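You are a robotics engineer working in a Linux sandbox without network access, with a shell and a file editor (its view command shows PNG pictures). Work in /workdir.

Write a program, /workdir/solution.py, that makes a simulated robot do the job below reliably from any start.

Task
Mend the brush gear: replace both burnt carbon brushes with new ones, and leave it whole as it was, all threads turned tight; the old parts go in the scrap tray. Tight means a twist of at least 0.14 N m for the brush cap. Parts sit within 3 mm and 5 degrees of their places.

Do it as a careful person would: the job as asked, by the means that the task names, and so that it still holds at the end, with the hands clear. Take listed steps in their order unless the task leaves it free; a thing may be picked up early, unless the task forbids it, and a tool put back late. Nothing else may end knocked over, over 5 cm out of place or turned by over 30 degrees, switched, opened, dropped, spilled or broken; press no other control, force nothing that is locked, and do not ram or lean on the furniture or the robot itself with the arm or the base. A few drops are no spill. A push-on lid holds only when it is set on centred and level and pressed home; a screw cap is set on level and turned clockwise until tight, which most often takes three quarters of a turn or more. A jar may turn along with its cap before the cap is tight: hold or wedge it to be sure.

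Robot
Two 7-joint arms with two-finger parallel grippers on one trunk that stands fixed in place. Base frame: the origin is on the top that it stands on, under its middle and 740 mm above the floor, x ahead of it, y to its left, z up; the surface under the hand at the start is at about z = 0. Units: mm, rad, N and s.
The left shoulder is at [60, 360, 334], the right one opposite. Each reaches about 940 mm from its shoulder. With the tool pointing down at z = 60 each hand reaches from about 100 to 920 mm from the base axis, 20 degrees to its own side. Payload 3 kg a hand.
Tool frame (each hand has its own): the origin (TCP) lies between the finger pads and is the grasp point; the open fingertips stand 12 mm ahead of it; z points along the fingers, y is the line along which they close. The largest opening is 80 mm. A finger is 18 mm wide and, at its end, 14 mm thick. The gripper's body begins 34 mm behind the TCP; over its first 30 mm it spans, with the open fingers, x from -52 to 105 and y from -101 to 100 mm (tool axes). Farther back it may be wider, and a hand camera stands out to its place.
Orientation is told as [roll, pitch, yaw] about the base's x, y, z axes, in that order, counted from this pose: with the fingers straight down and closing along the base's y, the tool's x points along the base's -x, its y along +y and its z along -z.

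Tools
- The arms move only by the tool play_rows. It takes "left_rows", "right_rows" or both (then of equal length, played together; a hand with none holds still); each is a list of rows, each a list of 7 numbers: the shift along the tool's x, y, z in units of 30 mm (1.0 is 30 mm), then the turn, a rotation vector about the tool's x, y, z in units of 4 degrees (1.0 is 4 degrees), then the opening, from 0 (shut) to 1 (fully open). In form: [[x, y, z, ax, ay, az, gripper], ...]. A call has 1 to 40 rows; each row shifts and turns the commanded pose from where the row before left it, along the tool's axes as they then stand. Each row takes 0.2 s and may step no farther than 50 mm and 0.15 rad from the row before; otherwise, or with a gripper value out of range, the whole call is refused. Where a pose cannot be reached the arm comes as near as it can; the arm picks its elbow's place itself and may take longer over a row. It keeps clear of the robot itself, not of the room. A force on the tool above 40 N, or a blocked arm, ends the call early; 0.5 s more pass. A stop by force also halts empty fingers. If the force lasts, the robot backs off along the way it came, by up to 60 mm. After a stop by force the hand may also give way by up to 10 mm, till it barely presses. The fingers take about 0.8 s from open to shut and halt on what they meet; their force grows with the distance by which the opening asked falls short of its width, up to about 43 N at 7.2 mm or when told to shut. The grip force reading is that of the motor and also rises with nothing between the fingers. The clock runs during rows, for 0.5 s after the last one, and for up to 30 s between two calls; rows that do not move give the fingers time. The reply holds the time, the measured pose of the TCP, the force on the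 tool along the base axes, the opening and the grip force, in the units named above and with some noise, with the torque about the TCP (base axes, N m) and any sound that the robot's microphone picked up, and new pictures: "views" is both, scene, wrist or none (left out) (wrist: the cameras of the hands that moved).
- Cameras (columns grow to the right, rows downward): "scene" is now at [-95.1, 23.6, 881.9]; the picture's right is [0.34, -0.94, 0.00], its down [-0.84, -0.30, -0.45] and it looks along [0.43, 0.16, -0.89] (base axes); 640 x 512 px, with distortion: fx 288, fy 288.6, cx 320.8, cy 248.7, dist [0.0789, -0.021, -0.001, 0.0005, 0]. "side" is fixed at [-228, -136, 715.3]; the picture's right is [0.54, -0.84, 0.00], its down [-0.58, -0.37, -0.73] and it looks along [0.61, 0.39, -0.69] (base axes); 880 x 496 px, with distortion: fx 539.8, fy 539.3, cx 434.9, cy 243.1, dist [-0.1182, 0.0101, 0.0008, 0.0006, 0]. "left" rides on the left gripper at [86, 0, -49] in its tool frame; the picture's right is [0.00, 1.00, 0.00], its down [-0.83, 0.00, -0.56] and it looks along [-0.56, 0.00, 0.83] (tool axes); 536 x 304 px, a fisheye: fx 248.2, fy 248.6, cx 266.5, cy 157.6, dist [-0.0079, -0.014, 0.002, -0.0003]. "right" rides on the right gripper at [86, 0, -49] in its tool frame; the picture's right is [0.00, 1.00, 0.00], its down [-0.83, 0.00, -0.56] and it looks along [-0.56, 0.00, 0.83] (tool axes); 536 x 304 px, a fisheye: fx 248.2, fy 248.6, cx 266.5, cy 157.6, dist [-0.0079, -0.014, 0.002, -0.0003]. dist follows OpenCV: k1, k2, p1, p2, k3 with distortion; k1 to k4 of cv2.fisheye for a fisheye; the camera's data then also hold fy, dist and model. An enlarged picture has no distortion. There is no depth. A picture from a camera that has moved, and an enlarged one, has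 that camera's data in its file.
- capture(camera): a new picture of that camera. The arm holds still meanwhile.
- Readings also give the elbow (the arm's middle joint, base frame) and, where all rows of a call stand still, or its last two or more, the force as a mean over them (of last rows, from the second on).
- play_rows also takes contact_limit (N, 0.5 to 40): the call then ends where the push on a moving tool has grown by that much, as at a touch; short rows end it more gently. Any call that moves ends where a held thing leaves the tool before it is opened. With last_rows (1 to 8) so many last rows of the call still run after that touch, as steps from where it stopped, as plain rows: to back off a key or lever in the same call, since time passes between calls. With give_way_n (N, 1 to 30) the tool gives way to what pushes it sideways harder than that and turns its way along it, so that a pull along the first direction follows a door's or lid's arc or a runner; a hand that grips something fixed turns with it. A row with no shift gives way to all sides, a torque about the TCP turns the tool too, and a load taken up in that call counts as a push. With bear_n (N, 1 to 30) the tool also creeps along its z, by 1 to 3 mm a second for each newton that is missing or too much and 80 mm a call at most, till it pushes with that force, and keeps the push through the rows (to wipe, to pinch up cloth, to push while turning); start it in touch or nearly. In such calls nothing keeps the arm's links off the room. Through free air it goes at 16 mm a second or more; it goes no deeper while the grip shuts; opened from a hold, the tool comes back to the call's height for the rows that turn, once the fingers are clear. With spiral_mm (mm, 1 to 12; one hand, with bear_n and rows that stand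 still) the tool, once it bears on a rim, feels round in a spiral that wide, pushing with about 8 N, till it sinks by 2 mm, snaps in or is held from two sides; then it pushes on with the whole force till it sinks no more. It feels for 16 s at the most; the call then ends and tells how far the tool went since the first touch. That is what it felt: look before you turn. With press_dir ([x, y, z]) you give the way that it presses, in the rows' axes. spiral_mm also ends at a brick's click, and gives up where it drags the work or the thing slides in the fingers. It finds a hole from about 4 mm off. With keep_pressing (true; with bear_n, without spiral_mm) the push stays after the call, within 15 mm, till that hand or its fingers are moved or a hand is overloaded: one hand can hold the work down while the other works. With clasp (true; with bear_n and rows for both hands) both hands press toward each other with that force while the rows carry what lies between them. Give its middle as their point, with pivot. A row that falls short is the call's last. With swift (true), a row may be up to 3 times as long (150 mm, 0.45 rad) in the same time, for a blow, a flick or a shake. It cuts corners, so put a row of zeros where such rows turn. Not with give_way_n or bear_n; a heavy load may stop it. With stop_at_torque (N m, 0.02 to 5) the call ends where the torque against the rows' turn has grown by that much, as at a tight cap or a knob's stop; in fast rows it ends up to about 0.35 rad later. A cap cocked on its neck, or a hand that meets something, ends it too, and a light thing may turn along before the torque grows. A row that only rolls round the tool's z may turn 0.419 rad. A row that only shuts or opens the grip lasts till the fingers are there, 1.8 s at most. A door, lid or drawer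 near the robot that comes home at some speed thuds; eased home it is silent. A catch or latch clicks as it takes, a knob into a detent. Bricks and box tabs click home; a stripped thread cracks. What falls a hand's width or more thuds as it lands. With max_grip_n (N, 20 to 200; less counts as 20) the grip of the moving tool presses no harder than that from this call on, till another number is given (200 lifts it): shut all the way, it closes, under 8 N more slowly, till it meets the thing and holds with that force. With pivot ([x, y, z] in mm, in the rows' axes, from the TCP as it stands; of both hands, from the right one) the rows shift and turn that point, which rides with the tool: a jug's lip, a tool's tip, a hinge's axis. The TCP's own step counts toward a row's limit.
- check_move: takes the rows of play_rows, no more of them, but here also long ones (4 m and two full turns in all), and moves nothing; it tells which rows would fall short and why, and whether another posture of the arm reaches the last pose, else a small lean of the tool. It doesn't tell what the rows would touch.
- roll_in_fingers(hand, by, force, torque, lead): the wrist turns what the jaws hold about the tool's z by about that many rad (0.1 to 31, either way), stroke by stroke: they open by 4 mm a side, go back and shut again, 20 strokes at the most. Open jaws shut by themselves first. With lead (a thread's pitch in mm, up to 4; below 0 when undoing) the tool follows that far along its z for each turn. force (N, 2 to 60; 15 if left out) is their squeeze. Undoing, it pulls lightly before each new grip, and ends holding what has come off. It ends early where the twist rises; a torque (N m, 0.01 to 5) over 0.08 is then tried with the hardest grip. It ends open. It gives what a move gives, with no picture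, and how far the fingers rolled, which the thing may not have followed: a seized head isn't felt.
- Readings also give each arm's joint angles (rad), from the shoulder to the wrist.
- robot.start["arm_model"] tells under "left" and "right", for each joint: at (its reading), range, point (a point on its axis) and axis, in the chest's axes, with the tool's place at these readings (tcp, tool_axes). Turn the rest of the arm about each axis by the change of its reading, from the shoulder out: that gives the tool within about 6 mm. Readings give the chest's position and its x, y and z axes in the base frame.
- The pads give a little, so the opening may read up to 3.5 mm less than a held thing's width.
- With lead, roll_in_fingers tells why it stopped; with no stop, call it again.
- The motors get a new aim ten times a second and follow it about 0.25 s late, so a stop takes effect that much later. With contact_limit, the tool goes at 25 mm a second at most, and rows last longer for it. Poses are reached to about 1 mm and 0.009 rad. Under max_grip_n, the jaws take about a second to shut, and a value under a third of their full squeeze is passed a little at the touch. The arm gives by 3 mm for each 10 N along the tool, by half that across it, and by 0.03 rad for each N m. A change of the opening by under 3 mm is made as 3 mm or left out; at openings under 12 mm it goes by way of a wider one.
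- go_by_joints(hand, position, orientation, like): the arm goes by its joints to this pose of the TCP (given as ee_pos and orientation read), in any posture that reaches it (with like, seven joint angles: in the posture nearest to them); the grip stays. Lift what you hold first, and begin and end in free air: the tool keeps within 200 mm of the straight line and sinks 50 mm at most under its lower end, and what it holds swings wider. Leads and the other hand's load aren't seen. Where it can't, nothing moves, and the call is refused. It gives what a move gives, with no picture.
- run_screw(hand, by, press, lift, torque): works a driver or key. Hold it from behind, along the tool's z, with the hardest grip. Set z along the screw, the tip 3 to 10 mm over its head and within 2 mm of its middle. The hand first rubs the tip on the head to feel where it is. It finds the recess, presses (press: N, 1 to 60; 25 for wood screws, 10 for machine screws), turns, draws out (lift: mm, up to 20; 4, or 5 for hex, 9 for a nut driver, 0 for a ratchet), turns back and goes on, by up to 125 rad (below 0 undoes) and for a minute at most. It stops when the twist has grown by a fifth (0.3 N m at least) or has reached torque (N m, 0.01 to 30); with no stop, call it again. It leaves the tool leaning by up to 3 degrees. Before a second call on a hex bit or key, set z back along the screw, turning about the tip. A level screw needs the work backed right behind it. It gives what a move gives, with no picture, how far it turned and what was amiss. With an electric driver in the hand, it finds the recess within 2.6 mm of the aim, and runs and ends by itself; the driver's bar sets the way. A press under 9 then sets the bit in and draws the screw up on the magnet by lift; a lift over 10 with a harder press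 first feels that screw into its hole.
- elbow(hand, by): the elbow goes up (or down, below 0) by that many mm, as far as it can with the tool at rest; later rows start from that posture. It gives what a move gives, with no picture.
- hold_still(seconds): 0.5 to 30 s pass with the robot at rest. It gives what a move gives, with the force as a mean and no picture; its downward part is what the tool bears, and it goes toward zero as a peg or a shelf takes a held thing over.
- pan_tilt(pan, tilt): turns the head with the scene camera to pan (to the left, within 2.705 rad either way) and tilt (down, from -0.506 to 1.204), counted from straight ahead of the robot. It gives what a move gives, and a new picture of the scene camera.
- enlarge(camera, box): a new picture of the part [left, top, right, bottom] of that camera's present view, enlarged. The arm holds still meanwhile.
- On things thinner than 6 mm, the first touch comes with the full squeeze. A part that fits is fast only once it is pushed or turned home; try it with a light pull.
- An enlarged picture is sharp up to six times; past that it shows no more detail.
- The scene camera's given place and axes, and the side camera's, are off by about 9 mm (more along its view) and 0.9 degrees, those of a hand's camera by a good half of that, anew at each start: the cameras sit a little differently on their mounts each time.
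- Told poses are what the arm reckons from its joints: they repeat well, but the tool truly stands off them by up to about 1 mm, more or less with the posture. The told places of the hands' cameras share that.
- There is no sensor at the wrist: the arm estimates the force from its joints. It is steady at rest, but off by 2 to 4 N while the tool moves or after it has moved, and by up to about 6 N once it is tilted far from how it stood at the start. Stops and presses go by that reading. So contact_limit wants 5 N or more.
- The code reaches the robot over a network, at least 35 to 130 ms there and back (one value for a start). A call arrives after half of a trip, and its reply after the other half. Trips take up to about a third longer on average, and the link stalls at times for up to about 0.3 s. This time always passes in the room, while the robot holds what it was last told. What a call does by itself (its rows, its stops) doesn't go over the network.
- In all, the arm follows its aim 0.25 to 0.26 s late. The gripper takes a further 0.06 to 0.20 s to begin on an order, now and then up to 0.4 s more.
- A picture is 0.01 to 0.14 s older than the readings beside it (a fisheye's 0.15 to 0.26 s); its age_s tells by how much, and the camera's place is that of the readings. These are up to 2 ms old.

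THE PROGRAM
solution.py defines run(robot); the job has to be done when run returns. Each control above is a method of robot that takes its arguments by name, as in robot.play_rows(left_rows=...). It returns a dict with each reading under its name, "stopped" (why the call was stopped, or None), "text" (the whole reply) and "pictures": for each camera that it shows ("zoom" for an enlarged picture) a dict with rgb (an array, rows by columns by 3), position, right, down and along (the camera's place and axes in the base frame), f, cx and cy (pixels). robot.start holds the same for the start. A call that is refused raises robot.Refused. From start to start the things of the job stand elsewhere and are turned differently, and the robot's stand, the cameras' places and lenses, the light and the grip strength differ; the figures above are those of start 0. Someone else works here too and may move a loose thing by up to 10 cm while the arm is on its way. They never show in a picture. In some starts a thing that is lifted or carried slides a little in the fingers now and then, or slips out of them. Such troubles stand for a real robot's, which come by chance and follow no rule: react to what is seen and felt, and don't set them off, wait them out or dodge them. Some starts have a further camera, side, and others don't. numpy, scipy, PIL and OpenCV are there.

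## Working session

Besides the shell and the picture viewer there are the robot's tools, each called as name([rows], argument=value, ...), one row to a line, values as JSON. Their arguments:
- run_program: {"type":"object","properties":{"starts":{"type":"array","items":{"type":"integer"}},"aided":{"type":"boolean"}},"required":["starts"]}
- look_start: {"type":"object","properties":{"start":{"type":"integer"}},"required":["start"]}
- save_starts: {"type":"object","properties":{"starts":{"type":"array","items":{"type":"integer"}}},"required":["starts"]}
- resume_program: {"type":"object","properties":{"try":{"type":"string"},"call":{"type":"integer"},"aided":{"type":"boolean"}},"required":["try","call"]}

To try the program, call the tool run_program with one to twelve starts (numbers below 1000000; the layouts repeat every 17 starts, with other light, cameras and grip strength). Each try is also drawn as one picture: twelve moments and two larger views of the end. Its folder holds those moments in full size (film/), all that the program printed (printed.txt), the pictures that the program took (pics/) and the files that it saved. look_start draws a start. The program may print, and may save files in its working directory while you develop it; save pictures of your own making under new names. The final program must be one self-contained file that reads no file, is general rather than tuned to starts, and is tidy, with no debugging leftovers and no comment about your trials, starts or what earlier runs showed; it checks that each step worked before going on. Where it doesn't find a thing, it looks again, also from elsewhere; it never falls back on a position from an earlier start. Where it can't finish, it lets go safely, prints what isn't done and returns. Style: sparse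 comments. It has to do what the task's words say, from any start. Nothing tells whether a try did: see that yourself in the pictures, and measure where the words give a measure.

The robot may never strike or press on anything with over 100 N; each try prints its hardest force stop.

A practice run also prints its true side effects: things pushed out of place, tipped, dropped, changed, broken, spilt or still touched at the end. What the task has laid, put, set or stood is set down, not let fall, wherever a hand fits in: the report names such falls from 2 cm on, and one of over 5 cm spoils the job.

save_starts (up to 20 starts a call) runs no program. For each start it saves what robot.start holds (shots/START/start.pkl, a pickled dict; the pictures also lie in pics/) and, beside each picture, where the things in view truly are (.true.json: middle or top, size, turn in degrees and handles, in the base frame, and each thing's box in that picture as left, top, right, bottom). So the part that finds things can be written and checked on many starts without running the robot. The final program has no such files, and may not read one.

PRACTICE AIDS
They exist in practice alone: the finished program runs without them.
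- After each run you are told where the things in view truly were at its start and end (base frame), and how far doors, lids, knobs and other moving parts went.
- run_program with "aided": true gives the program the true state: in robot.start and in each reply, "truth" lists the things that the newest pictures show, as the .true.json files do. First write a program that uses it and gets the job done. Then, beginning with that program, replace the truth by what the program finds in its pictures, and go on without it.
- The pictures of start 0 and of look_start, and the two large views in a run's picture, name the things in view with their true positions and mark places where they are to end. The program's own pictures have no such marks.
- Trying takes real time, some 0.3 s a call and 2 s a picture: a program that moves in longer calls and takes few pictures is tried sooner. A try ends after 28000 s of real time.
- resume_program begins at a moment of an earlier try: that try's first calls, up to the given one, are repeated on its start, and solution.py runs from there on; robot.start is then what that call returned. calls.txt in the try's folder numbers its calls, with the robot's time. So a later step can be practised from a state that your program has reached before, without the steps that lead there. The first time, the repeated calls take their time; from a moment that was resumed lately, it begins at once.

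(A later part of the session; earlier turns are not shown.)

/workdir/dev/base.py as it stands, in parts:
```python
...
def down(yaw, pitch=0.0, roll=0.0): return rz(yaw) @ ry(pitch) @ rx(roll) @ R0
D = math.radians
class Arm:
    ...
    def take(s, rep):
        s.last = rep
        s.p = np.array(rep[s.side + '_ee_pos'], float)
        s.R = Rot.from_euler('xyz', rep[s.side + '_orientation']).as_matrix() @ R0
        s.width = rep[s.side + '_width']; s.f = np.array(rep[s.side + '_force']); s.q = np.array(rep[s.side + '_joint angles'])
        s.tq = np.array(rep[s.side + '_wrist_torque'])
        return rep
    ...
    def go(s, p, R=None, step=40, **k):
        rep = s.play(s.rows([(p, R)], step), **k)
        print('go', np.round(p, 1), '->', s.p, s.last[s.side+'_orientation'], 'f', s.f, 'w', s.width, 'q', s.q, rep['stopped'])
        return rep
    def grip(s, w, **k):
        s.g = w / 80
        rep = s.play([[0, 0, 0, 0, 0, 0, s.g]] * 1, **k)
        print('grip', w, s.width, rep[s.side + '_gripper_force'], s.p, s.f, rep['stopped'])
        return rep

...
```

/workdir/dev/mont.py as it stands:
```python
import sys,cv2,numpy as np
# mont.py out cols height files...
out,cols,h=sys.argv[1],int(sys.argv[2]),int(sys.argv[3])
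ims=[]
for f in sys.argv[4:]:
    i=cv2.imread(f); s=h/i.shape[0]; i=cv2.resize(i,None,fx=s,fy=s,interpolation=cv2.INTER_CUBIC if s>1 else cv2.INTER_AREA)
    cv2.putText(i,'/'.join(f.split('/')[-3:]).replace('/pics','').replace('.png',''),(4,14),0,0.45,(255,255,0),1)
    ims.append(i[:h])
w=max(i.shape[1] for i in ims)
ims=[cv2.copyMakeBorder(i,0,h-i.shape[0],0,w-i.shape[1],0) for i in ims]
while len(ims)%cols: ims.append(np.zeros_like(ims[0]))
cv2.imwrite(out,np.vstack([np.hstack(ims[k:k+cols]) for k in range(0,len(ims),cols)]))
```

View /workdir/tmp/a.png

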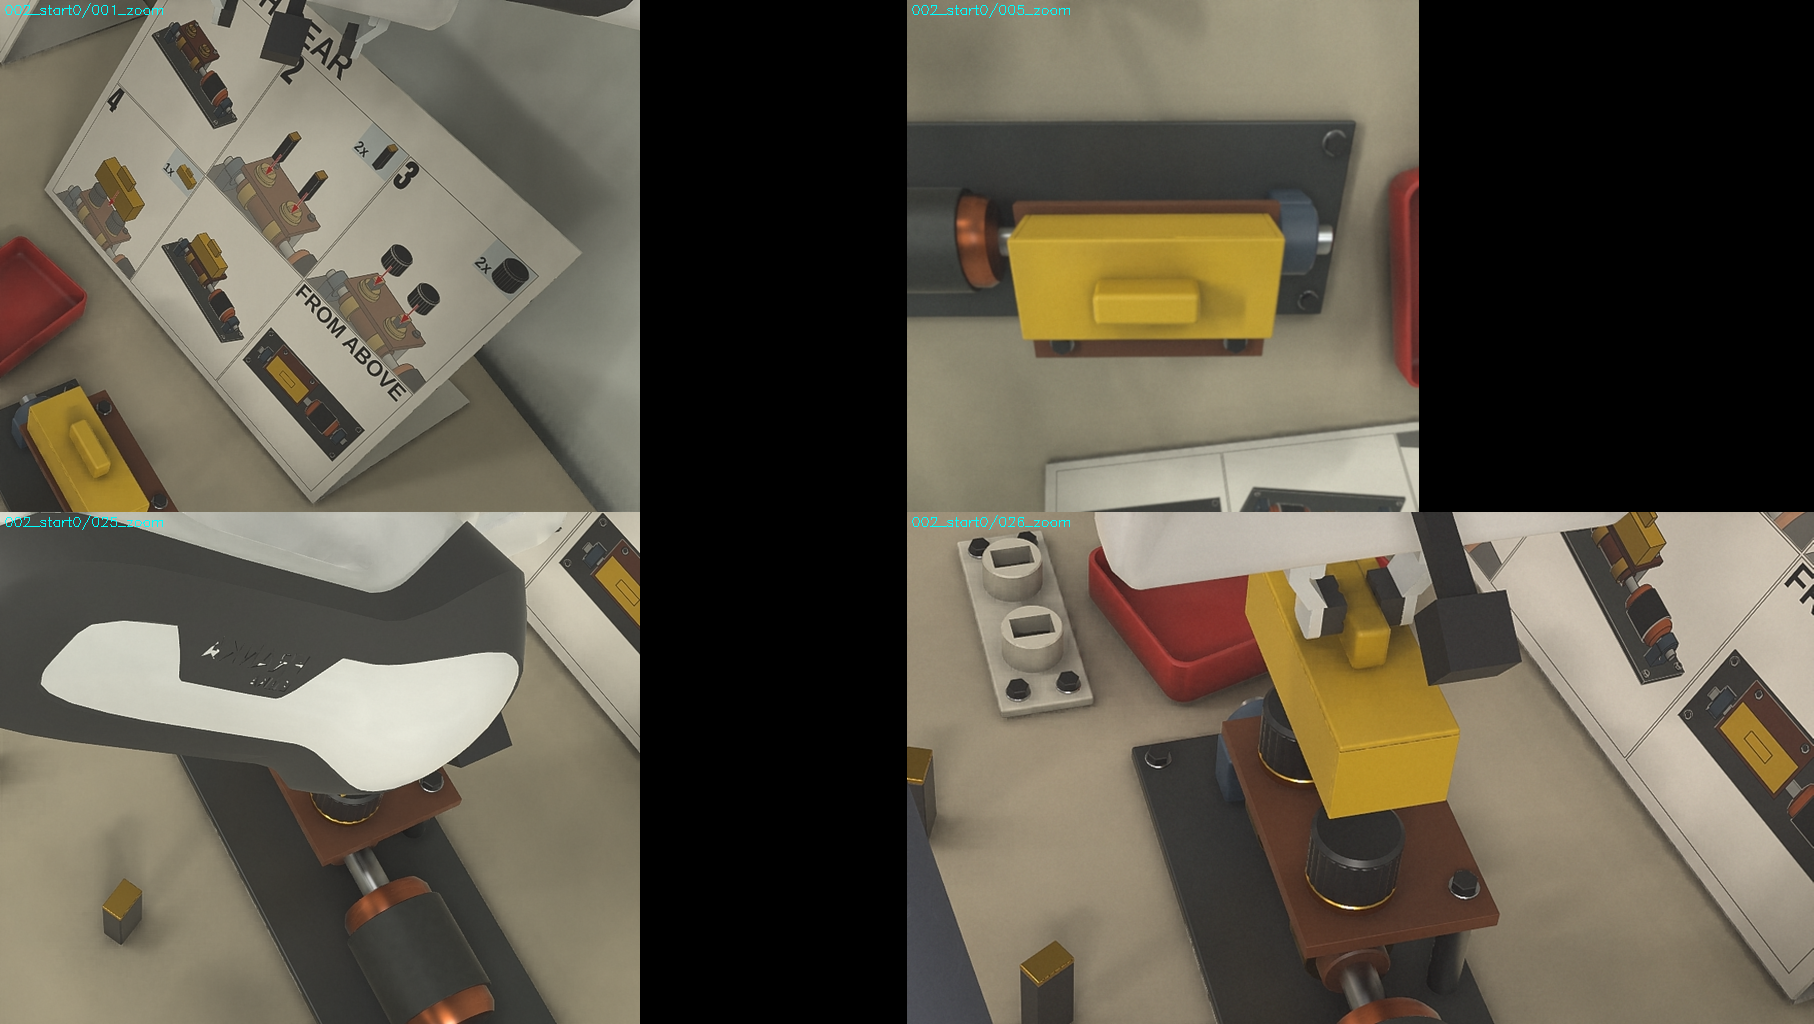

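View /workdir/tmp/b.png

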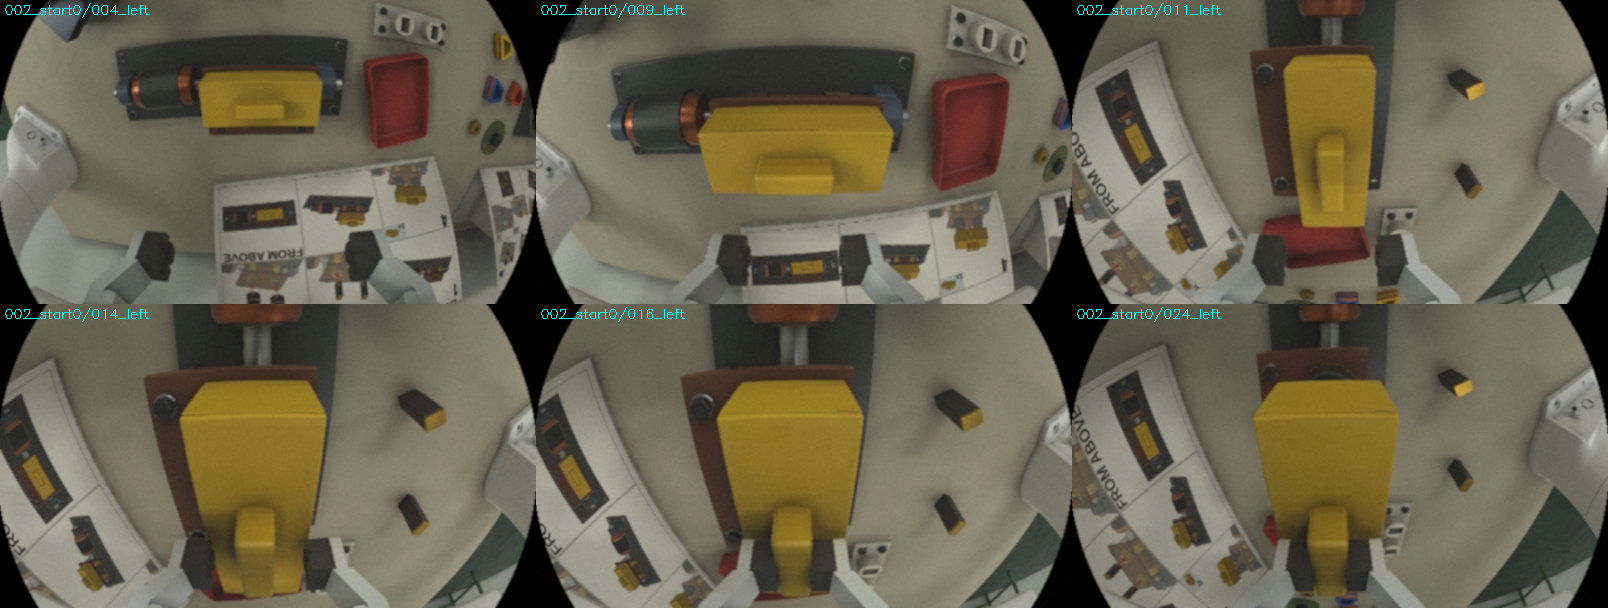

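```bash
cd /workdir; cat > dev/e2.py <<'EOF'
def show(rep):
    for t in rep.get('truth', []):
        if 'brush' in t['name']: print('   ', t)
def run(robot):
    L = Arm(robot, 'left'); L.g=0
    y=down(D(45))
    L.go([310, 370, 204], y)
    L.go([310, 370, 65], y)
    L.go([310, 370, 50], y, step=3, contact_limit=6)
    L.grip(40)
    L.go([310, 370, 200], y)
    c=np.array([315,88.5,94.])
    L.g=60/80
    L.go([290,64,170], down(D(-45)))
    rep=robot.capture(camera='left'); show(rep)
    robot.enlarge(camera='left', box=[168, 50, 368, 250])
    L.go(c+[0,0,50], down(D(45)))
    L.go(c+[0,0,3], down(D(45)), step=10, contact_limit=8)
    rep=robot.capture(camera='left')
    L.grip(0)
    L.grip(46)
    rep=L.take(robot.roll_in_fingers(hand='left', by=-12, force=30, lead=-2))
    print(rep['text']); print([ (k,v) for k,v in rep.items() if k not in robot.start])
    rep=robot.capture(camera='left'); show(rep)
    robot.enlarge(camera='side', box=[450, 220, 590, 360])
EOF
cat dev/base.py dev/e2.py > solution.py
```

```text
(no output)
```

resume_program(try="002_start0", call=23, aided=true)

```text
start 0: the program ran to its end; ended at 110 s after 17 calls; force stops 1, the hardest at 40 N; side effects: br cap0 is still touched; picture: runs/003_start0/film.png
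truly, at the start (base frame, mm): new carbon brush middle [179.0, 134.0, 23.0], turned -106.0 degrees; new carbon brush middle [239.0, 246.0, 23.0], turned 113.0 degrees; brush guard middle [290.0, 64.0, 104.0], turned -135.0 degrees; scrap top [456.0, 192.0, 4.0], turned 151.0 degrees; leaflet middle [568.0, -24.0, 133.0], turned -127.0 degrees; yellow coil middle [523.0, 460.0, 12.0], turned -116.0 degrees; blue coil middle [590.0, 392.0, 12.0], turned -139.0 degrees; blue coil middle [590.0, 534.0, 12.0], turned -150.0 degrees; hand nut middle [633.0, 315.0, 8.0], turned -135.0 degrees; scrap tray middle [456.0, 192.0, 15.0], turned 151.0 degrees; red coil middle [654.0, 463.0, 12.0], turned -155.0 degrees; connection board middle [721.0, 368.0, 9.0], turned -135.0 degrees
truly, at the end (base frame, mm): new carbon brush middle [179.0, 134.0, 23.0], turned -106.0 degrees; new carbon brush middle [239.0, 246.0, 23.0], turned 113.0 degrees; brush cap middle [315.0, 88.0, 98.0], turned 113.0 degrees; brush cap middle [265.0, 39.0, 94.0], turned -135.0 degrees; brush guard middle [307.0, 325.0, 30.0], turned -135.0 degrees; scrap top [456.0, 192.0, 4.0], turned 151.0 degrees; scrap tray middle [456.0, 192.0, 15.0], turned 151.0 degrees; leaflet middle [568.0, -24.0, 133.0], turned -127.0 degrees; hand nut middle [633.0, 315.0, 8.0], turned -135.0 degrees; blue coil middle [590.0, 392.0, 12.0], turned -139.0 degrees; yellow coil middle [523.0, 460.0, 12.0], turned -116.0 degrees
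], 'yaw': -135.0, 'tilt': 0, 'foot_top_z': [80.0, 108.0]}
    {'name': 'brush cap', 'centre': [265.0, 39.0, 94.0], 'size': [38.0, 38.0, 28.0], 'yaw': -135.0, 'tilt': 0, 'foot_top_z': [80.0, 108.0]}
    {'name': 'brush guard', 'centre': [307.0, 325.0, 30.0], 'size': [117.0, 47.0, 60.0], 'yaw': -135.0, 'tilt': 0, 'foot_top_z': [0.0, 60.0]}
go [315.   88.5 144. ] -> [315.3  88.3 144.4] [-0.003, 0.002, 0.782] f [-0.6 -0.6  1.1] w 60.5 q [-0.532 -1.049  1.517  2.698  1.286  1.127  0.742] None
go [315.   88.5  97. ] -> [314.8  88.8  96.3] [-0.003, 0.002, 0.782] f [-0.1  0.9  0. ] w 60.5 q [-0.635 -0.967  1.702  2.686  1.389  0.979  0.698] None
grip 0 37.4 43.5 [315.1  88.5  96.4] [-2.4  0.7  0.6] None
grip 46 46.4 0.1 [315.   88.8  96.3] [-0.4  1.3  0.7] None
time: 109.2
left_ee_pos: [314.3, 88.5, 101.5]
left_orientation: [-0.002, 0.007, -1.185]
left_force: [0.3, -0.5, -0.7]
left_wrist_torque: [0.13, -0.12, -0.01]
left_width: 37.8
left_gripper_force: 25.3
left_joint angles: [-0.81, -0.197, 1.754, 2.784, 0.548, 0.38, -0.754]
left_elbow: [66.1, 248.1, 641.0]
right_ee_pos: [572.2, 19.2, 319.7]
right_orientation: [0.0, 0.0, 0.0]
right_force: [-0.4, 1.3, -0.3]
right_wrist_torque: [-0.02, 0.25, -0.06]
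right_width: 80.0
right_gripper_force: 0.1
right_joint angles: [0.545, 0.281, 0.103, 1.73, -0.031, 1.133, 0.656]
right_elbow: [198.0, -265.9, 615.1]
chest position: [0.2, 0.0, 334.1]
chest axes: [[1.0, 0.0, 0.0], [0.0, 1.0, 0.0], [0.0, 0.0, 1.0]]
head pan, tilt: [0.349, 1.098]
stops so far: 1, the hardest at 40 N
stopped: the force on the tool passed its limit at 40 N (the readings are from after the stop); the commanded pose is now the measured one
fingers rolled: -10.385
strokes: 6
[('stops so far', '1, the hardest at 40 N'), ('fingers rolled', -10.385), ('strokes', 6)]
    {'name': 'new carbon brush', 'centre': [179.0, 134.0, 23.0], 'size': [12.0, 20.0, 46.0], 'yaw': -106.0, 'tilt': 0, 'foot_top_z': [0.0, 46.0]}
    {'name': 'new carbon brush', 'centre': [239.0, 246.0, 23.0], 'size': [12.0, 20.0, 46.0], 'yaw': 113.0, 'tilt': 0, 'foot_top_z': [0.0, 46.0]}
    {'name': 'brush cap', 'centre': [315.0, 88.0, 98.0], 'size': [38.0, 38.0, 28.0], 'yaw': 113.0, 'tilt': 0, 'foot_top_z': [84.0, 112.0]}
    {'name': 'brush cap', 'centre': [265.0, 39.0, 94.0], 'size': [38.0, 38.0, 28.0], 'yaw': -135.0, 'tilt': 0, 'foot_top_z': [80.0, 108.0]}
    {'name': 'brush guard', 'centre': [307.0, 325.0, 30.0], 'size': [117.0, 47.0, 60.0], 'yaw': -135.0, 'tilt': 0, 'foot_top_z': [0.0, 60.0]}
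```

```bash
cd /workdir; cat runs/003_start0/calls.txt | tail -18; grep -E '^(go|grip)' runs/003_start0/printed.txt | cut -c1-300; ls runs/003_start0/pics/*.png | tail; P=runs/003_start0/pics; python3 dev/mont.py tmp/a.png 3 400 $(ls $P/*.png | tail -5) runs/003_start0/film/11*
```

```text
23 20.8 s enlarge
24 22.9 s play_rows
25 23.8 s play_rows
26 24.9 s play_rows
27 25.7 s play_rows
28 26.8 s play_rows
29 27.6 s play_rows
30 31.1 s play_rows
31 31.2 s capture
32 31.4 s enlarge
33 34.5 s play_rows
34 37.0 s play_rows
35 37.1 s capture
36 38.9 s play_rows
37 40.5 s play_rows
38 109.2 s roll_in_fingers
39 109.3 s capture
40 109.5 s enlarge
go [310 370 204] -> [306.8 324.  204.4] [0.004, -0.003, 0.789] f [-0.4 -1.2 -0.4] w 13.4 q [-0.771 -1.484  1.161  3.03   1.15   1.525  0.119] None
go [310 370  65] -> [306.7 323.7 204.7] [0.004, -0.003, 0.789] f [-0.5 -1.2 -0.5] w 13.4 q [-0.77  -1.482  1.159  3.03   1.148  1.525  0.12 ] None
go [310 370  50] -> [306.7 323.7 204.7] [0.004, -0.003, 0.789] f [-0.5 -1.2 -0.5] w 13.4 q [-0.77  -1.482  1.159  3.03   1.148  1.525  0.12 ] None
grip 40 40.3 0.0 [306.7 323.7 204.7] [-0.4 -1.1  0.2] None
go [310 370 200] -> [306.7 323.7 204.7] [0.004, -0.003, 0.789] f [-0.4 -1.2  0.2] w 40.3 q [-0.77  -1.482  1.159  3.03   1.148  1.524  0.12 ] None
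go [290  64 170] -> [290.4  72.3 171.2] [0.003, 0.0, -0.731] f [-1.1  0.2 -1.1] w 60.5 q [-0.443 -1.337  1.435  2.693  1.346  1.415 -0.726] None
go [315.   88.5 144. ] -> [315.3  88.3 144.4] [-0.003, 0.002, 0.782] f [-0.6 -0.6  1.1] w 60.5 q [-0.532 -1.049  1.517  2.698  1.286  1.127  0.742] None
go [315.   88.5  97. ] -> [314.8  88.8  96.3] [-0.003, 0.002, 0.782] f [-0.1  0.9  0. ] w 60.5 q [-0.635 -0.967  1.702  2.686  1.389  0.979  0.698] None
grip 0 37.4 43.5 [315.1  88.5  96.4] [-2.4  0.7  0.6] None
grip 46 46.4 0.1 [315.   88.8  96.3] [-0.4  1.3  0.7] None
runs/003_start0/pics/027_zoom.png
runs/003_start0/pics/037_left.png
runs/003_start0/pics/038_zoom.png
runs/003_start0/pics/042_left.png
runs/003_start0/pics/047_left.png
runs/003_start0/pics/048_zoom.png
```

View /workdir/tmp/a.png

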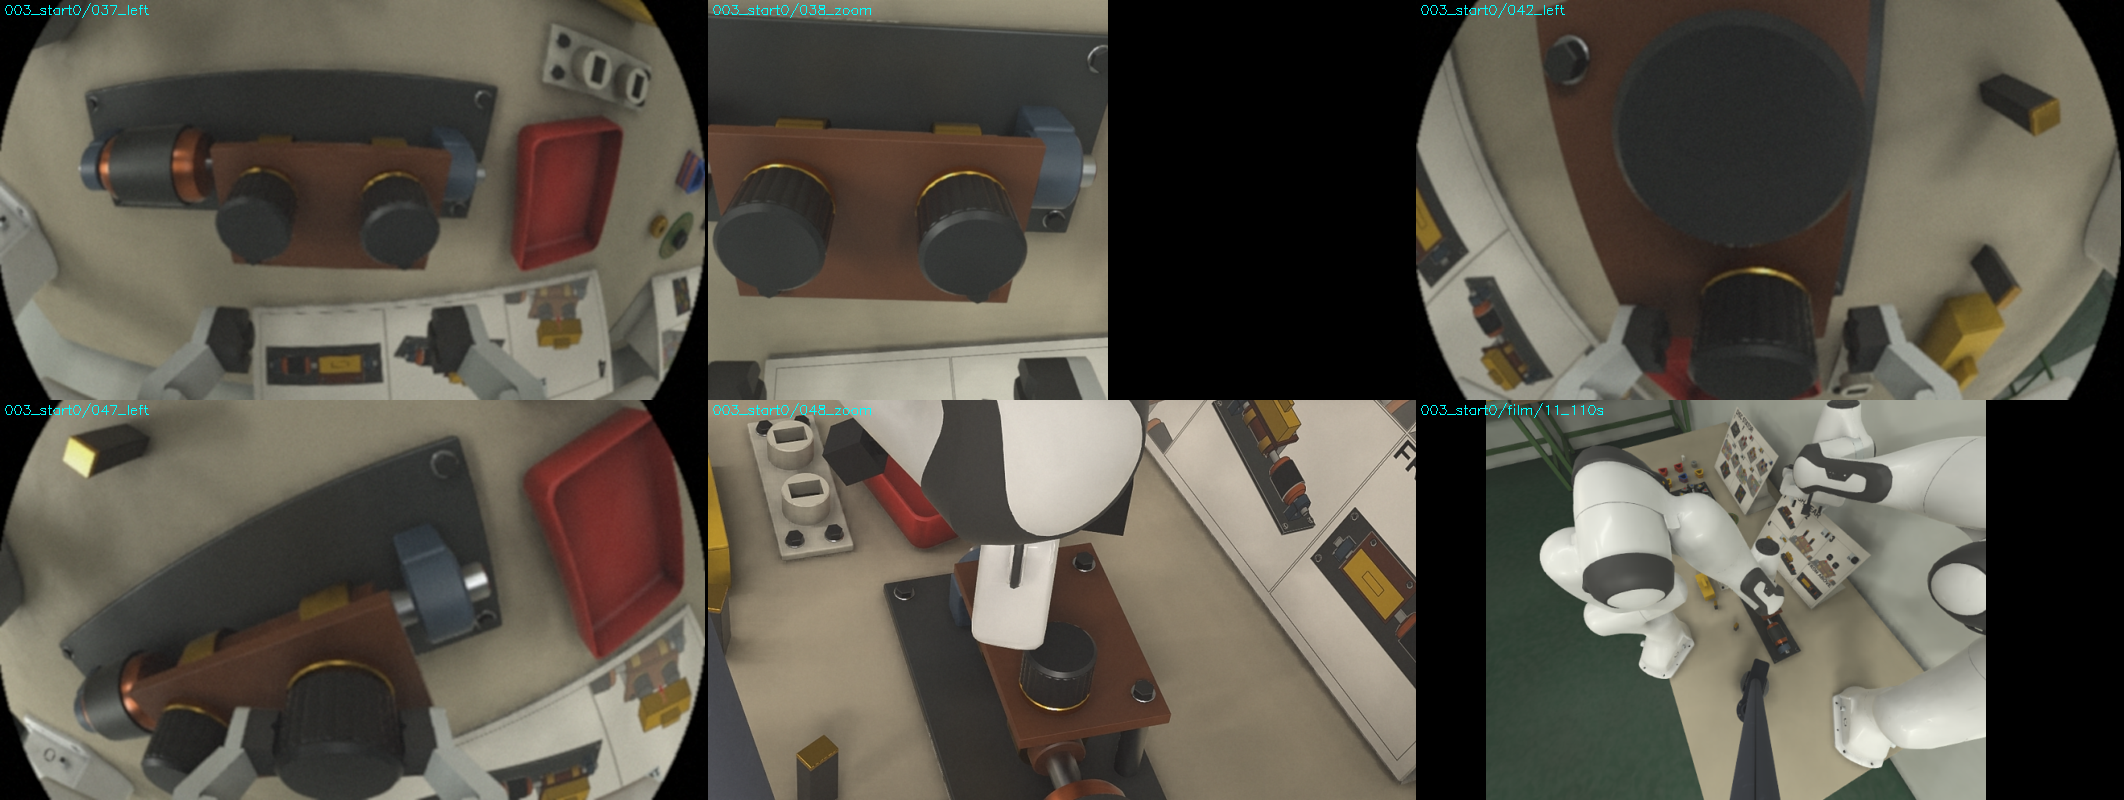

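```bash
cd /workdir; cat > dev/base.py <<'EOF'
import math, pickle
import numpy as np, cv2
from scipy.spatial.transform import Rotation as Rot

R0 = np.diag([-1.0, 1.0, -1.0])
def rz(a): return Rot.from_rotvec([0, 0, a]).as_matrix()
def ry(a): return Rot.from_rotvec([0, a, 0]).as_matrix()
def rx(a): return Rot.from_rotvec([a, 0, 0]).as_matrix()
def down(yaw, pitch=0.0, roll=0.0): return rz(yaw) @ ry(pitch) @ rx(roll) @ R0
D = math.radians
np.set_printoptions(suppress=True, precision=3, linewidth=200)
def extra(rep):
    t = rep['text'].split('\n')
    return [l for l in t if not l.startswith(('left_', 'right_', 'chest', 'head', 'time', 'stops so far'))]

class Arm:
    def __init__(s, robot, side):
        s.r, s.side = robot, side
        s.take(robot.start); s.g = s.width / 80 if s.last[side+'_gripper_force']<5 else 0
        s.sync()
    def sync(s): s.cp, s.cR = s.p, s.R
    def take(s, rep):
        s.last = rep
        s.p = np.array(rep[s.side + '_ee_pos'], float)
        s.R = Rot.from_euler('xyz', rep[s.side + '_orientation']).as_matrix() @ R0
        s.width = rep[s.side + '_width']; s.f = np.array(rep[s.side + '_force']); s.q = np.array(rep[s.side + '_joint angles'])
        s.tq = np.array(rep[s.side + '_wrist_torque'])
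        return rep
    def rows(s, wps, step=40, astep=0.13):
        p, R = s.cp, s.cR; out = []
        for p1, R1 in wps:
            p1 = np.array(p1, float); R1 = R if R1 is None else R1
            rv = Rot.from_matrix(R.T @ R1).as_rotvec()
            n = max(1, math.ceil(np.linalg.norm(p1 - p) / step), math.ceil(np.linalg.norm(rv) / astep))
            d = (p1 - p) / n; dR = Rot.from_rotvec(rv / n).as_matrix()
            for i in range(n):
                out.append([*(R.T @ d / 30), *(rv / n / D(4)), s.g]); R = R @ dR
            p = p1
        return [[float(v) for v in r] for r in out]
    def play(s, rows, tag='', **k):
        for i in range(0, len(rows), 40):
            rep = s.take(s.r.play_rows(**{s.side + '_rows': rows[i:i + 40]}, **k))
            for r in rows[i:i+40]:
                s.cp = s.cp + s.cR @ np.array(r[:3]) * 30; s.cR = s.cR @ Rot.from_rotvec(np.array(r[3:6]) * D(4)).as_matrix()
            print(tag, 't', rep['time'], 'p', s.p, 'err', (s.p - s.cp).round(1), Rot.from_matrix(s.R @ s.cR.T).as_rotvec(), 'f', s.f, 'tq', s.tq, 'w', s.width, 'q', s.q.round(2), extra(rep))
            if rep['stopped'] or 'commanded pose is now' in rep['text']: s.sync(); break
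        return rep
    def go(s, p, R=None, step=40, **k):
        return s.play(s.rows([(p, R)], step), 'go', **k)
    def grip(s, w, **k):
        s.g = w / 80
        return s.play([[0, 0, 0, 0, 0, 0, s.g]] * 1, 'grip', **k)
    def roll(s, a, dz=0, rate=0.3, **k):
        n = math.ceil(abs(a) / rate)
        return s.play([[0, 0, dz / n / 30, 0, 0, a / n / D(4), s.g]] * n, 'roll', **k)

def truth(rep, name):
    return [t for t in rep.get('truth', []) if t['name'] == name]
def show(rep, key='brush'):
    for t in rep.get('truth', []):
        if key in t['name']: print('   ', t['name'], t['centre'], t['size'], t['yaw'], t['tilt'])
EOF
cat > dev/e3.py <<'EOF'
def run(robot):
    L = Arm(robot, 'left'); A = Arm(robot, 'right')
    rep = robot.check_move(left_rows=L.rows([([310,370,204],None),([310,370,50],None)], step=100)); print(rep)
    L.go([400, 600, 380], down(D(45)))
    L.go([330, 560, 380], down(D(45)))
    L.go([200, 480, 380], down(D(45)))
    L.go(L.cp+[10,10,0], None)
    L.go([200, 760, 380], down(D(70)))
    g = np.array([290, 63.6, 134.]); y=down(D(45))
    A.go([450,20,350], y)
    A.go(g + [0, 0, 150], y)
    A.g=0.5
    A.go(g + [0, 0, 30], y)
    A.go(g + [0, 0, -3], y, step=10)
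    A.grip(0)
    A.go(g + [0, 0, 60], y, step=10)
    A.go([300,-130,194], y)
    A.go([300,-130,65], y)
    rep=A.go([300,-130,50], y, step=3, contact_limit=6)
    if not rep['stopped']: return
    A.grip(40)
    A.go([300,-130,194], y)
    c=np.array([314.7,88.4,94.])
    A.g=50/80
    A.go(c+[0,0,70], y)
    A.go(c+[0,0,20], y)
    A.go(c+[0,0,5], y, step=5)
    A.roll(D(90))
    A.grip(0)
    for k in range(4):
        A.roll(D(-45), -2.5/8)
    show(robot.capture(camera='right'),'cap')
EOF
cat dev/base.py dev/e3.py > solution.py
```

```text
(no output)
```

run_program(starts=[0], aided=true)

```text
start 0: the program ran to its end; ended at 37 s after 27 calls; force stops 1, the hardest at 40 N; side effects: br cap0 is still touched; picture: runs/004_start0/film.png
truly, at the start (base frame, mm): new carbon brush middle [179.0, 134.0, 23.0], turned -106.0 degrees; new carbon brush middle [239.0, 246.0, 23.0], turned 113.0 degrees; brush guard middle [290.0, 64.0, 104.0], turned -135.0 degrees; scrap top [456.0, 192.0, 4.0], turned 151.0 degrees; leaflet middle [568.0, -24.0, 133.0], turned -127.0 degrees; yellow coil middle [523.0, 460.0, 12.0], turned -116.0 degrees; blue coil middle [590.0, 392.0, 12.0], turned -139.0 degrees; blue coil middle [590.0, 534.0, 12.0], turned -150.0 degrees; hand nut middle [633.0, 315.0, 8.0], turned -135.0 degrees; scrap tray middle [456.0, 192.0, 15.0], turned 151.0 degrees; red coil middle [654.0, 463.0, 12.0], turned -155.0 degrees; connection board middle [721.0, 368.0, 9.0], turned -135.0 degrees
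truly, at the end (base frame, mm): new carbon brush middle [179.0, 134.0, 23.0], turned -106.0 degrees; new carbon brush middle [239.0, 246.0, 23.0], turned 113.0 degrees; brush cap middle [315.0, 88.0, 95.0], turned 45.0 degrees; brush cap middle [265.0, 39.0, 94.0], turned -135.0 degrees; brush guard middle [300.0, -130.0, 30.0], turned -135.0 degrees; scrap top [456.0, 192.0, 4.0], turned 151.0 degrees; scrap tray middle [456.0, 192.0, 15.0], turned 151.0 degrees; leaflet middle [568.0, -24.0, 133.0], turned -127.0 degrees; hand nut middle [633.0, 315.0, 8.0], turned -135.0 degrees; blue coil middle [590.0, 392.0, 12.0], turned -139.0 degrees; yellow coil middle [523.0, 460.0, 12.0], turned -116.0 degrees
[ 299.4 -130.5  194.1] err [-0.6 -0.5  0.1] [ 0. -0. -0.] f [ 1.3  1.1 -2.3] tq [-0.21  0.43 -0.17] w 40.3 q [ 0.54 -0.44  0.27  2.91  0.18  0.66 -0.15] ["right joints allow a turn about the tool's z of: [2.793, -4.363]"]
go t 26.8 p [314.7  88.4 163.3] err [-0.  -0.  -0.7] [-0.005  0.002 -0.001] f [0.4 1.  0.1] tq [-0.06  0.16 -0.09] w 50.6 q [ 0.58  0.19  0.46  2.34 -0.14  0.64  0.37] ["right joints allow a turn about the tool's z of: [1.745, -4.538]"]
go t 27.8 p [314.7  87.9 114.3] err [ 0.  -0.5  0.3] [-0.001  0.001 -0.   ] f [-0.4  0.  -0.4] tq [-0.08  0.05  0.06] w 50.6 q [ 0.62  0.31  0.42  2.34 -0.24  0.53  0.44] ["right joints allow a turn about the tool's z of: [1.745, -4.538]"]
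go t 29.1 p [314.3  88.2  98.7] err [-0.4 -0.2 -0.3] [-0.001  0.001 -0.   ] f [0.7 0.5 2.4] tq [-0.03  0.29  0.06] w 50.6 q [ 0.63  0.35  0.39  2.34 -0.28  0.5   0.47] ["right joints allow a turn about the tool's z of: [2.443, -4.712]"]
roll t 31.0 p [314.4  88.6  99.2] err [-0.3  0.2  0.2] [ 0.004  0.004 -0.002] f [-0.5  1.7  0.9] tq [-0.16  0.12 -0.2 ] w 50.6 q [ 0.92  0.32  0.12  2.34 -0.07  0.48  1.89] ["right joints allow a turn about the tool's z of: [0.873, -6.283]"]
grip t 32.1 p [314.8  87.9  98.9] err [ 0.1 -0.5 -0.1] [-0.003  0.001 -0.004] f [-0.5  2.1  0.7] tq [-0.25  0.08 -0.17] w 37.4 q [ 0.92  0.32  0.12  2.34 -0.08  0.49  1.9 ] ["right joints allow a turn about the tool's z of: [0.873, -6.283]"]
roll t 33.3 p [315.3  88.7  99.4] err [0.6 0.3 0.1] [-0.002 -0.002  0.003] f [ 4.6  2.5 -0.4] tq [-0.25  0.19 -0.12] w 37.4 q [ 0.78  0.33  0.25  2.34 -0.18  0.49  1.18] ["right joints allow a turn about the tool's z of: [1.745, -5.411]"]
roll t 34.6 p [315.1  89.2  99.7] err [0.4 0.8 0.1] [-0.001 -0.006  0.008] f [ 2.3  3.9 -1.2] tq [-0.18  0.16 -0.3 ] w 37.4 q [ 0.64  0.35  0.39  2.34 -0.28  0.5   0.46] ["right joints allow a turn about the tool's z of: [2.443, -4.712]"]
roll t 35.8 p [314.2  89.5  99.8] err [-0.5  1.1 -0.1] [ 0.003 -0.007  0.007] f [-1.   5.3 -0.4] tq [0.03 0.14 0.02] w 37.4 q [ 0.5   0.37  0.52  2.33 -0.39  0.51 -0.25] ["right joints allow a turn about the tool's z of: [3.316, -3.84]"]
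roll t 37.1 p [313.7  89.3 100.2] err [-1.   0.9 -0.1] [ 0.005 -0.005  0.006] f [-1.6  5.8 -0.3] tq [ 0.06  0.29 -0.02] w 37.4 q [ 0.35  0.41  0.66  2.33 -0.5   0.54 -0.95] ["right joints allow a turn about the tool's z of: [4.014, -3.142]"]
    brush cap [315.0, 88.0, 95.0] [38.0, 38.0, 28.0] 45.0 0
    brush cap [265.0, 39.0, 94.0] [38.0, 38.0, 28.0] -135.0 0
```

```bash
cd /workdir; cat $(ls -d runs/* | tail -1)/printed.txt | cut -c1-700
```

```text
{'stopped': None, 'text': "left hand would fall short: row 2, 3, 4 (row 2: the arm would meet the robot's body; short by 11.0 mm and 0.0 rad; another posture of the arm reaches the last pose)", 'left hand would fall short': "row 2, 3, 4 (row 2: the arm would meet the robot's body; short by 11.0 mm and 0.0 rad; another posture of the arm reaches the last pose)", 'truth': [{'name': 'new carbon brush', 'centre': [179.0, 134.0, 23.0], 'size': [12.0, 20.0, 46.0], 'yaw': -106.0, 'tilt': 0, 'foot_top_z': [0.0, 46.0]}, {'name': 'new carbon brush', 'centre': [239.0, 246.0, 23.0], 'size': [12.0, 20.0, 46.0], 'yaw': 113.0, 'tilt': 0, 'foot_top_z': [0.0, 46.0]}, {'name': 'brush guard', 'centre': [290.0,
go t 2.4 p [400.  600.4 379.9] err [-0.   0.4 -0.1] [-0.004  0.001 -0.   ] f [ 1.3 -1.2 -0.1] tq [ 0.16 -0.02 -0.09] w 80.0 q [-0.43 -0.44 -0.17  2.39 -0.08  1.19  0.23] ["left joints allow a turn about the tool's z of: [4.712, -2.793]"]
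go t 3.7 p [329.6 559.4 379.6] err [-0.4 -0.6 -0.4] [ 0.001 -0.001 -0.003] f [0.7 0.9 0.5] tq [ 0.14  0.02 -0.09] w 80.0 q [-0.46 -0.72 -0.15  2.6  -0.1   1.26  0.24] ["left joints allow a turn about the tool's z of: [4.887, -2.967]"]
go t 5.1 p [200.  480.6 380. ] err [0.  0.6 0. ] [ 0.004 -0.004 -0.003] f [1.4 0.5 0.2] tq [-0.07  0.15 -0.03] w 80.0 q [-0.52 -1.33 -0.12  2.86 -0.12  1.61  0.23] ["left joints allow a turn about the tool's z of: [4.712, -2.967]"]
go t 6.0 p [210.3 489.9 380.3] err [ 0.3 -0.1  0.3] [-0.001  0.001 -0.003] f [-0.8 -1.6 -0.8] tq [ 0.25 -0.03  0.05] w 80.0 q [-0.52 -1.26 -0.13  2.84 -0.12  1.57  0.23] ["left joints allow a turn about the tool's z of: [4.712, -2.967]"]
go t 8.0 p [200.1 760.3 379.8] err [ 0.1  0.3 -0.2] [-0.007 -0.005 -0.002] f [ 1.1 -0.9  0.5] tq [ 0.19  0.02 -0.15] w 80.0 q [-0.65 -0.48 -0.52  2.36 -0.24  1.21  0.19] ["left joints allow a turn about the tool's z of: [4.538, -2.094]"]
go t 10.1 p [449.9  20.3 349.9] err [-0.1  0.3 -0.1] [0.002 0.002 0.004] f [ 0.1 -0.2 -1.3] tq [ 0.16  0.23 -0.01] w 80.0 q [ 0.56 -0.02  0.21  2.05  0.01  1.12 -0.02] ["right joints allow a turn about the tool's z of: [2.094, -3.491]"]
go t 11.7 p [289.5  63.5 284.1] err [-0.5 -0.1  0.1] [ 0.     0.    -0.002] f [ 1.5 -0.1 -0.5] tq [ 0.05  0.3  -0.05] w 80.0 q [ 0.69 -0.15  0.38  2.36  0.07  0.92  0.24] ["right joints allow a turn about the tool's z of: [1.92, -3.84]"]
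go t 12.9 p [289.9  64.1 163.7] err [-0.1  0.5 -0.3] [-0.001  0.001 -0.   ] f [ 0.1  1.4 -0.2] tq [-0.15  0.38  0.05] w 40.0 q [ 0.68  0.1   0.39  2.45 -0.06  0.6   0.34] ["right joints allow a turn about the tool's z of: [1.745, -4.014]"]
go t 14.4 p [289.5  63.7 130.9] err [-0.5  0.1 -0.1] [-0.001  0.001 -0.   ] f [-0.4  1.2  0.3] tq [-0.11  0.24  0.08] w 40.0 q [ 0.69  0.18  0.37  2.46 -0.13  0.52  0.38] ["right joints allow a turn about the tool's z of: [1.745, -4.712]"]
grip t 15.8 p [289.6  63.7 131.1] err [-0.4  0.1  0.1] [ 0.  0. -0.] f [-0.1  0.9  0.4] tq [-0.13  0.24  0.09] w 13.4 q [ 0.69  0.18  0.37  2.46 -0.13  0.52  0.38] ["right joints allow a turn about the tool's z of: [1.745, -4.712]"]
go t 17.9 p [289.5  63.8 193.9] err [-0.5  0.2 -0.1] [-0.001  0.001 -0.   ] f [ 0.5  1.2 -1.4] tq [-0.31  0.27 -0.05] w 13.4 q [ 0.67  0.02  0.4   2.44 -0.01  0.68  0.3 ] ["right joints allow a turn about the tool's z of: [1.745, -3.84]", 'heard: pop']
go t 19.5 p [ 300.2 -130.5  193.7] err [ 0.2 -0.5 -0.3] [ 0.003 -0.    -0.001] f [-0.4  2.6 -1.3] tq [-0.23  0.19 -0.12] w 13.4 q [ 0.59 -0.43  0.2   2.91  0.14  0.66 -0.12] ["right joints allow a turn about the tool's z of: [2.793, -4.363]"]
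go t 21.0 p [ 299.3 -129.6   64.9] err [-0.7  0.4 -0.1] [ 0.  0. -0.] f [ 1.   1.3 -0.5] tq [-0.18  0.32 -0.01] w 13.4 q [ 0.52  0.09  0.21  2.92 -0.14  0.14  0.08] ["right joints allow a turn about the tool's z of: [2.967, -4.538]"]
go t 22.4 p [ 300.1 -129.9   57. ] err [0.1 0.1 7. ] [-0.001  0.001 -0.   ] f [ 0.8  2.4 -1.3] tq [-0.3   0.38 -0.12] w 13.4 q [ 0.55  0.13  0.17  2.9  -0.2   0.11  0.12] ["right joints allow a turn about the tool's z of: [2.967, -4.538]", 'stopped in row 5 (right hand): the force on the tool passed its limit at 40 N (the readings are from after the stop); the commanded pose is now the measured one']
grip t 23.5 p [ 300.  -129.9   57. ] err [-0.1  0.   0. ] [0. 0. 0.] f [ 0.8  2.2 -0.7] tq [-0.3   0.38 -0.13] w 40.3 q [ 0.55  0.13  0.16  2.9  -0.2   0.11  0.12] ["right joints allow a turn about the tool's z of: [2.967, -4.538]"]
go t 24.9 p [ 299.4 -130.5  194.1] err [-0.6 -0.5  0.1] [ 0. -0. -0.] f [ 1.3  1.1 -2.3] tq [-0.21  0.43 -0.17] w 40.3 q [ 0.54 -0.44  0.27  2.91  0.18  0.66 -0.15] ["right joints allow a turn about the tool's z of: [2.793, -4.363]"]
go t 26.8 p [314.7  88.4 163.3] err [-0.  -0.  -0.7] [-0.005  0.002 -0.001] f [0.4 1.  0.1] tq [-0.06  0.16 -0.09] w 50.6 q [ 0.58  0.19  0.46  2.34 -0.14  0.64  0.37] ["right joints allow a turn about the tool's z of: [1.745, -4.538]"]
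go t 27.8 p [314.7  87.9 114.3] err [ 0.  -0.5  0.3] [-0.001  0.001 -0.   ] f [-0.4  0.  -0.4] tq [-0.08  0.05  0.06] w 50.6 q [ 0.62  0.31  0.42  2.34 -0.24  0.53  0.44] ["right joints allow a turn about the tool's z of: [1.745, -4.538]"]
go t 29.1 p [314.3  88.2  98.7] err [-0.4 -0.2 -0.3] [-0.001  0.001 -0.   ] f [0.7 0.5 2.4] tq [-0.03  0.29  0.06] w 50.6 q [ 0.63  0.35  0.39  2.34 -0.28  0.5   0.47] ["right joints allow a turn about the tool's z of: [2.443, -4.712]"]
roll t 31.0 p [314.4  88.6  99.2] err [-0.3  0.2  0.2] [ 0.004  0.004 -0.002] f [-0.5  1.7  0.9] tq [-0.16  0.12 -0.2 ] w 50.6 q [ 0.92  0.32  0.12  2.34 -0.07  0.48  1.89] ["right joints allow a turn about the tool's z of: [0.873, -6.283]"]
grip t 32.1 p [314.8  87.9  98.9] err [ 0.1 -0.5 -0.1] [-0.003  0.001 -0.004] f [-0.5  2.1  0.7] tq [-0.25  0.08 -0.17] w 37.4 q [ 0.92  0.32  0.12  2.34 -0.08  0.49  1.9 ] ["right joints allow a turn about the tool's z of: [0.873, -6.283]"]
roll t 33.3 p [315.3  88.7  99.4] err [0.6 0.3 0.1] [-0.002 -0.002  0.003] f [ 4.6  2.5 -0.4] tq [-0.25  0.19 -0.12] w 37.4 q [ 0.78  0.33  0.25  2.34 -0.18  0.49  1.18] ["right joints allow a turn about the tool's z of: [1.745, -5.411]"]
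roll t 34.6 p [315.1  89.2  99.7] err [0.4 0.8 0.1] [-0.001 -0.006  0.008] f [ 2.3  3.9 -1.2] tq [-0.18  0.16 -0.3 ] w 37.4 q [ 0.64  0.35  0.39  2.34 -0.28  0.5   0.46] ["right joints allow a turn about the tool's z of: [2.443, -4.712]"]
roll t 35.8 p [314.2  89.5  99.8] err [-0.5  1.1 -0.1] [ 0.003 -0.007  0.007] f [-1.   5.3 -0.4] tq [0.03 0.14 0.02] w 37.4 q [ 0.5   0.37  0.52  2.33 -0.39  0.51 -0.25] ["right joints allow a turn about the tool's z of: [3.316, -3.84]"]
roll t 37.1 p [313.7  89.3 100.2] err [-1.   0.9 -0.1] [ 0.005 -0.005  0.006] f [-1.6  5.8 -0.3] tq [ 0.06  0.29 -0.02] w 37.4 q [ 0.35  0.41  0.66  2.33 -0.5   0.54 -0.95] ["right joints allow a turn about the tool's z of: [4.014, -3.142]"]
    brush cap [315.0, 88.0, 95.0] [38.0, 38.0, 28.0] 45.0 0
    brush cap [265.0, 39.0, 94.0] [38.0, 38.0, 28.0] -135.0 0
```

```bash
cd /workdir; sed -i "s/'time', 'stops so far'))\]/'time', 'stops so far', 'right joints', 'left joints'))]/; s/, 'q', s.q.round(2), extra(rep))/, extra(rep))/" dev/base.py; cat > dev/e4.py <<'EOF'
def run(robot):
    A = Arm(robot, 'right'); A.g=0
    for stroke in range(5):
        A.grip(46)
        A.roll(D(180))
        A.grip(0)
        for k in range(2):
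            A.roll(D(-90), -2.5/4)
        z=A.cp.copy()
        A.go(z+[0,0,1.5]); 
        show(robot.capture(camera='right'),'cap')
        if A.f[2] > -3: 
            A.go(z+[0,0,3]); 
            if A.f[2] > -4: break
        A.go(z)
    A.go(A.cp+[0,0,40], step=5)
    show(robot.capture(camera='right'),'')
    robot.enlarge(camera='side', box=[470, 260, 560, 350])
EOF
cat dev/base.py dev/e4.py > solution.py
```

```text
(no output)
```

resume_program(try="004_start0", call=27, aided=true)

```text
start 0: the program crashed; ended at 101 s after 44 calls; force stops 1, the hardest at 40 N; side effects: br cap0 is still touched; picture: runs/005_start0/film.png
truly, at the start (base frame, mm): new carbon brush middle [179.0, 134.0, 23.0], turned -106.0 degrees; new carbon brush middle [239.0, 246.0, 23.0], turned 113.0 degrees; brush guard middle [290.0, 64.0, 104.0], turned -135.0 degrees; scrap top [456.0, 192.0, 4.0], turned 151.0 degrees; leaflet middle [568.0, -24.0, 133.0], turned -127.0 degrees; yellow coil middle [523.0, 460.0, 12.0], turned -116.0 degrees; blue coil middle [590.0, 392.0, 12.0], turned -139.0 degrees; blue coil middle [590.0, 534.0, 12.0], turned -150.0 degrees; hand nut middle [633.0, 315.0, 8.0], turned -135.0 degrees; scrap tray middle [456.0, 192.0, 15.0], turned 151.0 degrees; red coil middle [654.0, 463.0, 12.0], turned -155.0 degrees; connection board middle [721.0, 368.0, 9.0], turned -135.0 degrees
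truly, at the end (base frame, mm): new carbon brush middle [179.0, 134.0, 23.0], turned -106.0 degrees; new carbon brush middle [239.0, 246.0, 23.0], turned 113.0 degrees; brush cap middle [316.0, 87.0, 143.0], turned -131.0 degrees; brush cap middle [265.0, 39.0, 94.0], turned -135.0 degrees; brush guard middle [300.0, -130.0, 30.0], turned -135.0 degrees; burnt carbon brush middle [315.0, 88.0, 81.0], turned -135.0 degrees; scrap top [456.0, 192.0, 4.0], turned 151.0 degrees; scrap tray middle [456.0, 192.0, 15.0], turned 151.0 degrees; leaflet middle [568.0, -24.0, 133.0], turned -127.0 degrees; hand nut middle [633.0, 315.0, 8.0], turned -135.0 degrees; blue coil middle [590.0, 392.0, 12.0], turned -139.0 degrees; yellow coil middle [523.0, 460.0, 12.0], turned -116.0 degrees
3 104.4] err [ 0.1 -0.1 -2.4] [-0.006  0.006  0.001] f [-2.4 10.2 -3.8] tq [-0.43  0.2   0.  ] w 37.4 []
    brush cap [315.0, 88.0, 99.0] [38.0, 38.0, 28.0] 49.0 0
    brush cap [265.0, 39.0, 94.0] [38.0, 38.0, 28.0] -135.0 0
go t 86.4 p [313.7  89.3 104.4] err [ 0.1 -0.1 -0.9] [-0.008  0.008  0.001] f [-2.8  7.9 -0.2] tq [-0.44  0.28 -0.05] w 37.4 []
grip t 88.2 p [313.7  89.4 104.3] err [ 0.1  0.  -1. ] [-0.008  0.008  0.005] f [ 0.2  2.5 -0.2] tq [-0.39  0.25 -0.05] w 46.4 []
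roll t 91.1 p [314.7  88.  104.7] err [ 1.1 -1.4 -0.6] [-0.004 -0.    -0.007] f [-0.1  1.8  0.8] tq [-0.18  0.02 -0.07] w 46.4 []
grip t 92.6 p [315.   88.2 104.8] err [ 1.4 -1.2 -0.5] [-0.006 -0.    -0.002] f [0.1 2.  1. ] tq [-0.18  0.12 -0.15] w 37.1 []
roll t 94.6 p [315.1  89.3 105.1] err [ 1.5 -0.1 -0.8] [-0.001  0.004  0.003] f [2.6 5.8 1.3] tq [-0.39  0.07 -0.01] w 37.1 []
roll t 96.4 p [314.1  88.9 106. ] err [ 0.5 -0.5 -0.5] [-0.001  0.008  0.003] f [-1.8  3.7  0.8] tq [-0.05  0.3  -0.14] w 37.1 []
go t 97.3 p [314.   89.1 107.4] err [ 0.4 -0.3 -0.6] [-0.001  0.008  0.003] f [-1.5  3.4 -0.1] tq [-0.02  0.34 -0.23] w 37.1 []
    brush cap [315.0, 88.0, 102.0] [38.0, 38.0, 28.0] -131.0 0
    brush cap [265.0, 39.0, 94.0] [38.0, 38.0, 28.0] -135.0 0
go t 98.3 p [315.4  88.  108.7] err [ 1.8 -1.4 -0.8] [-0.002  0.008 -0.004] f [ 0.2  1.1 -0.3] tq [-0.08  0.29 -0.2 ] w 37.1 []
go t 100.7 p [315.1  88.  149.1] err [ 1.5 -1.4 -0.4] [-0.002  0.008 -0.006] f [ 1.6  1.8 -0.5] tq [-0.33  0.13 -0.14] w 37.1 []
    new carbon brush [179.0, 134.0, 23.0] [12.0, 20.0, 46.0] -106.0 0
    new carbon brush [239.0, 246.0, 23.0] [12.0, 20.0, 46.0] 113.0 0
    brush cap [316.0, 87.0, 143.0] [38.0, 38.0, 28.0] -131.0 0
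    brush cap [265.0, 39.0, 94.0] [38.0, 38.0, 28.0] -135.0 0
    brush guard [300.0, -130.0, 30.0] [117.0, 47.0, 60.0] -135.0 0
    burnt carbon brush [315.0, 88.0, 81.0] [12.0, 20.0, 46.0] -135.0 0
Traceback (most recent call last):
  File "solution.py", line 78, in run
    show(robot.capture(camera='right'),'')
    ~~~~^^^^^^^^^^^^^^^^^^^^^^^^^^^^^^^^^^
  File "solution.py", line 61, in show
    if key in t['name']: print('   ', t['name'], t['centre'], t['size'], t['yaw'], t['tilt'])
                                                 ~^^^^^^^^^^
KeyError: 'centre'
```

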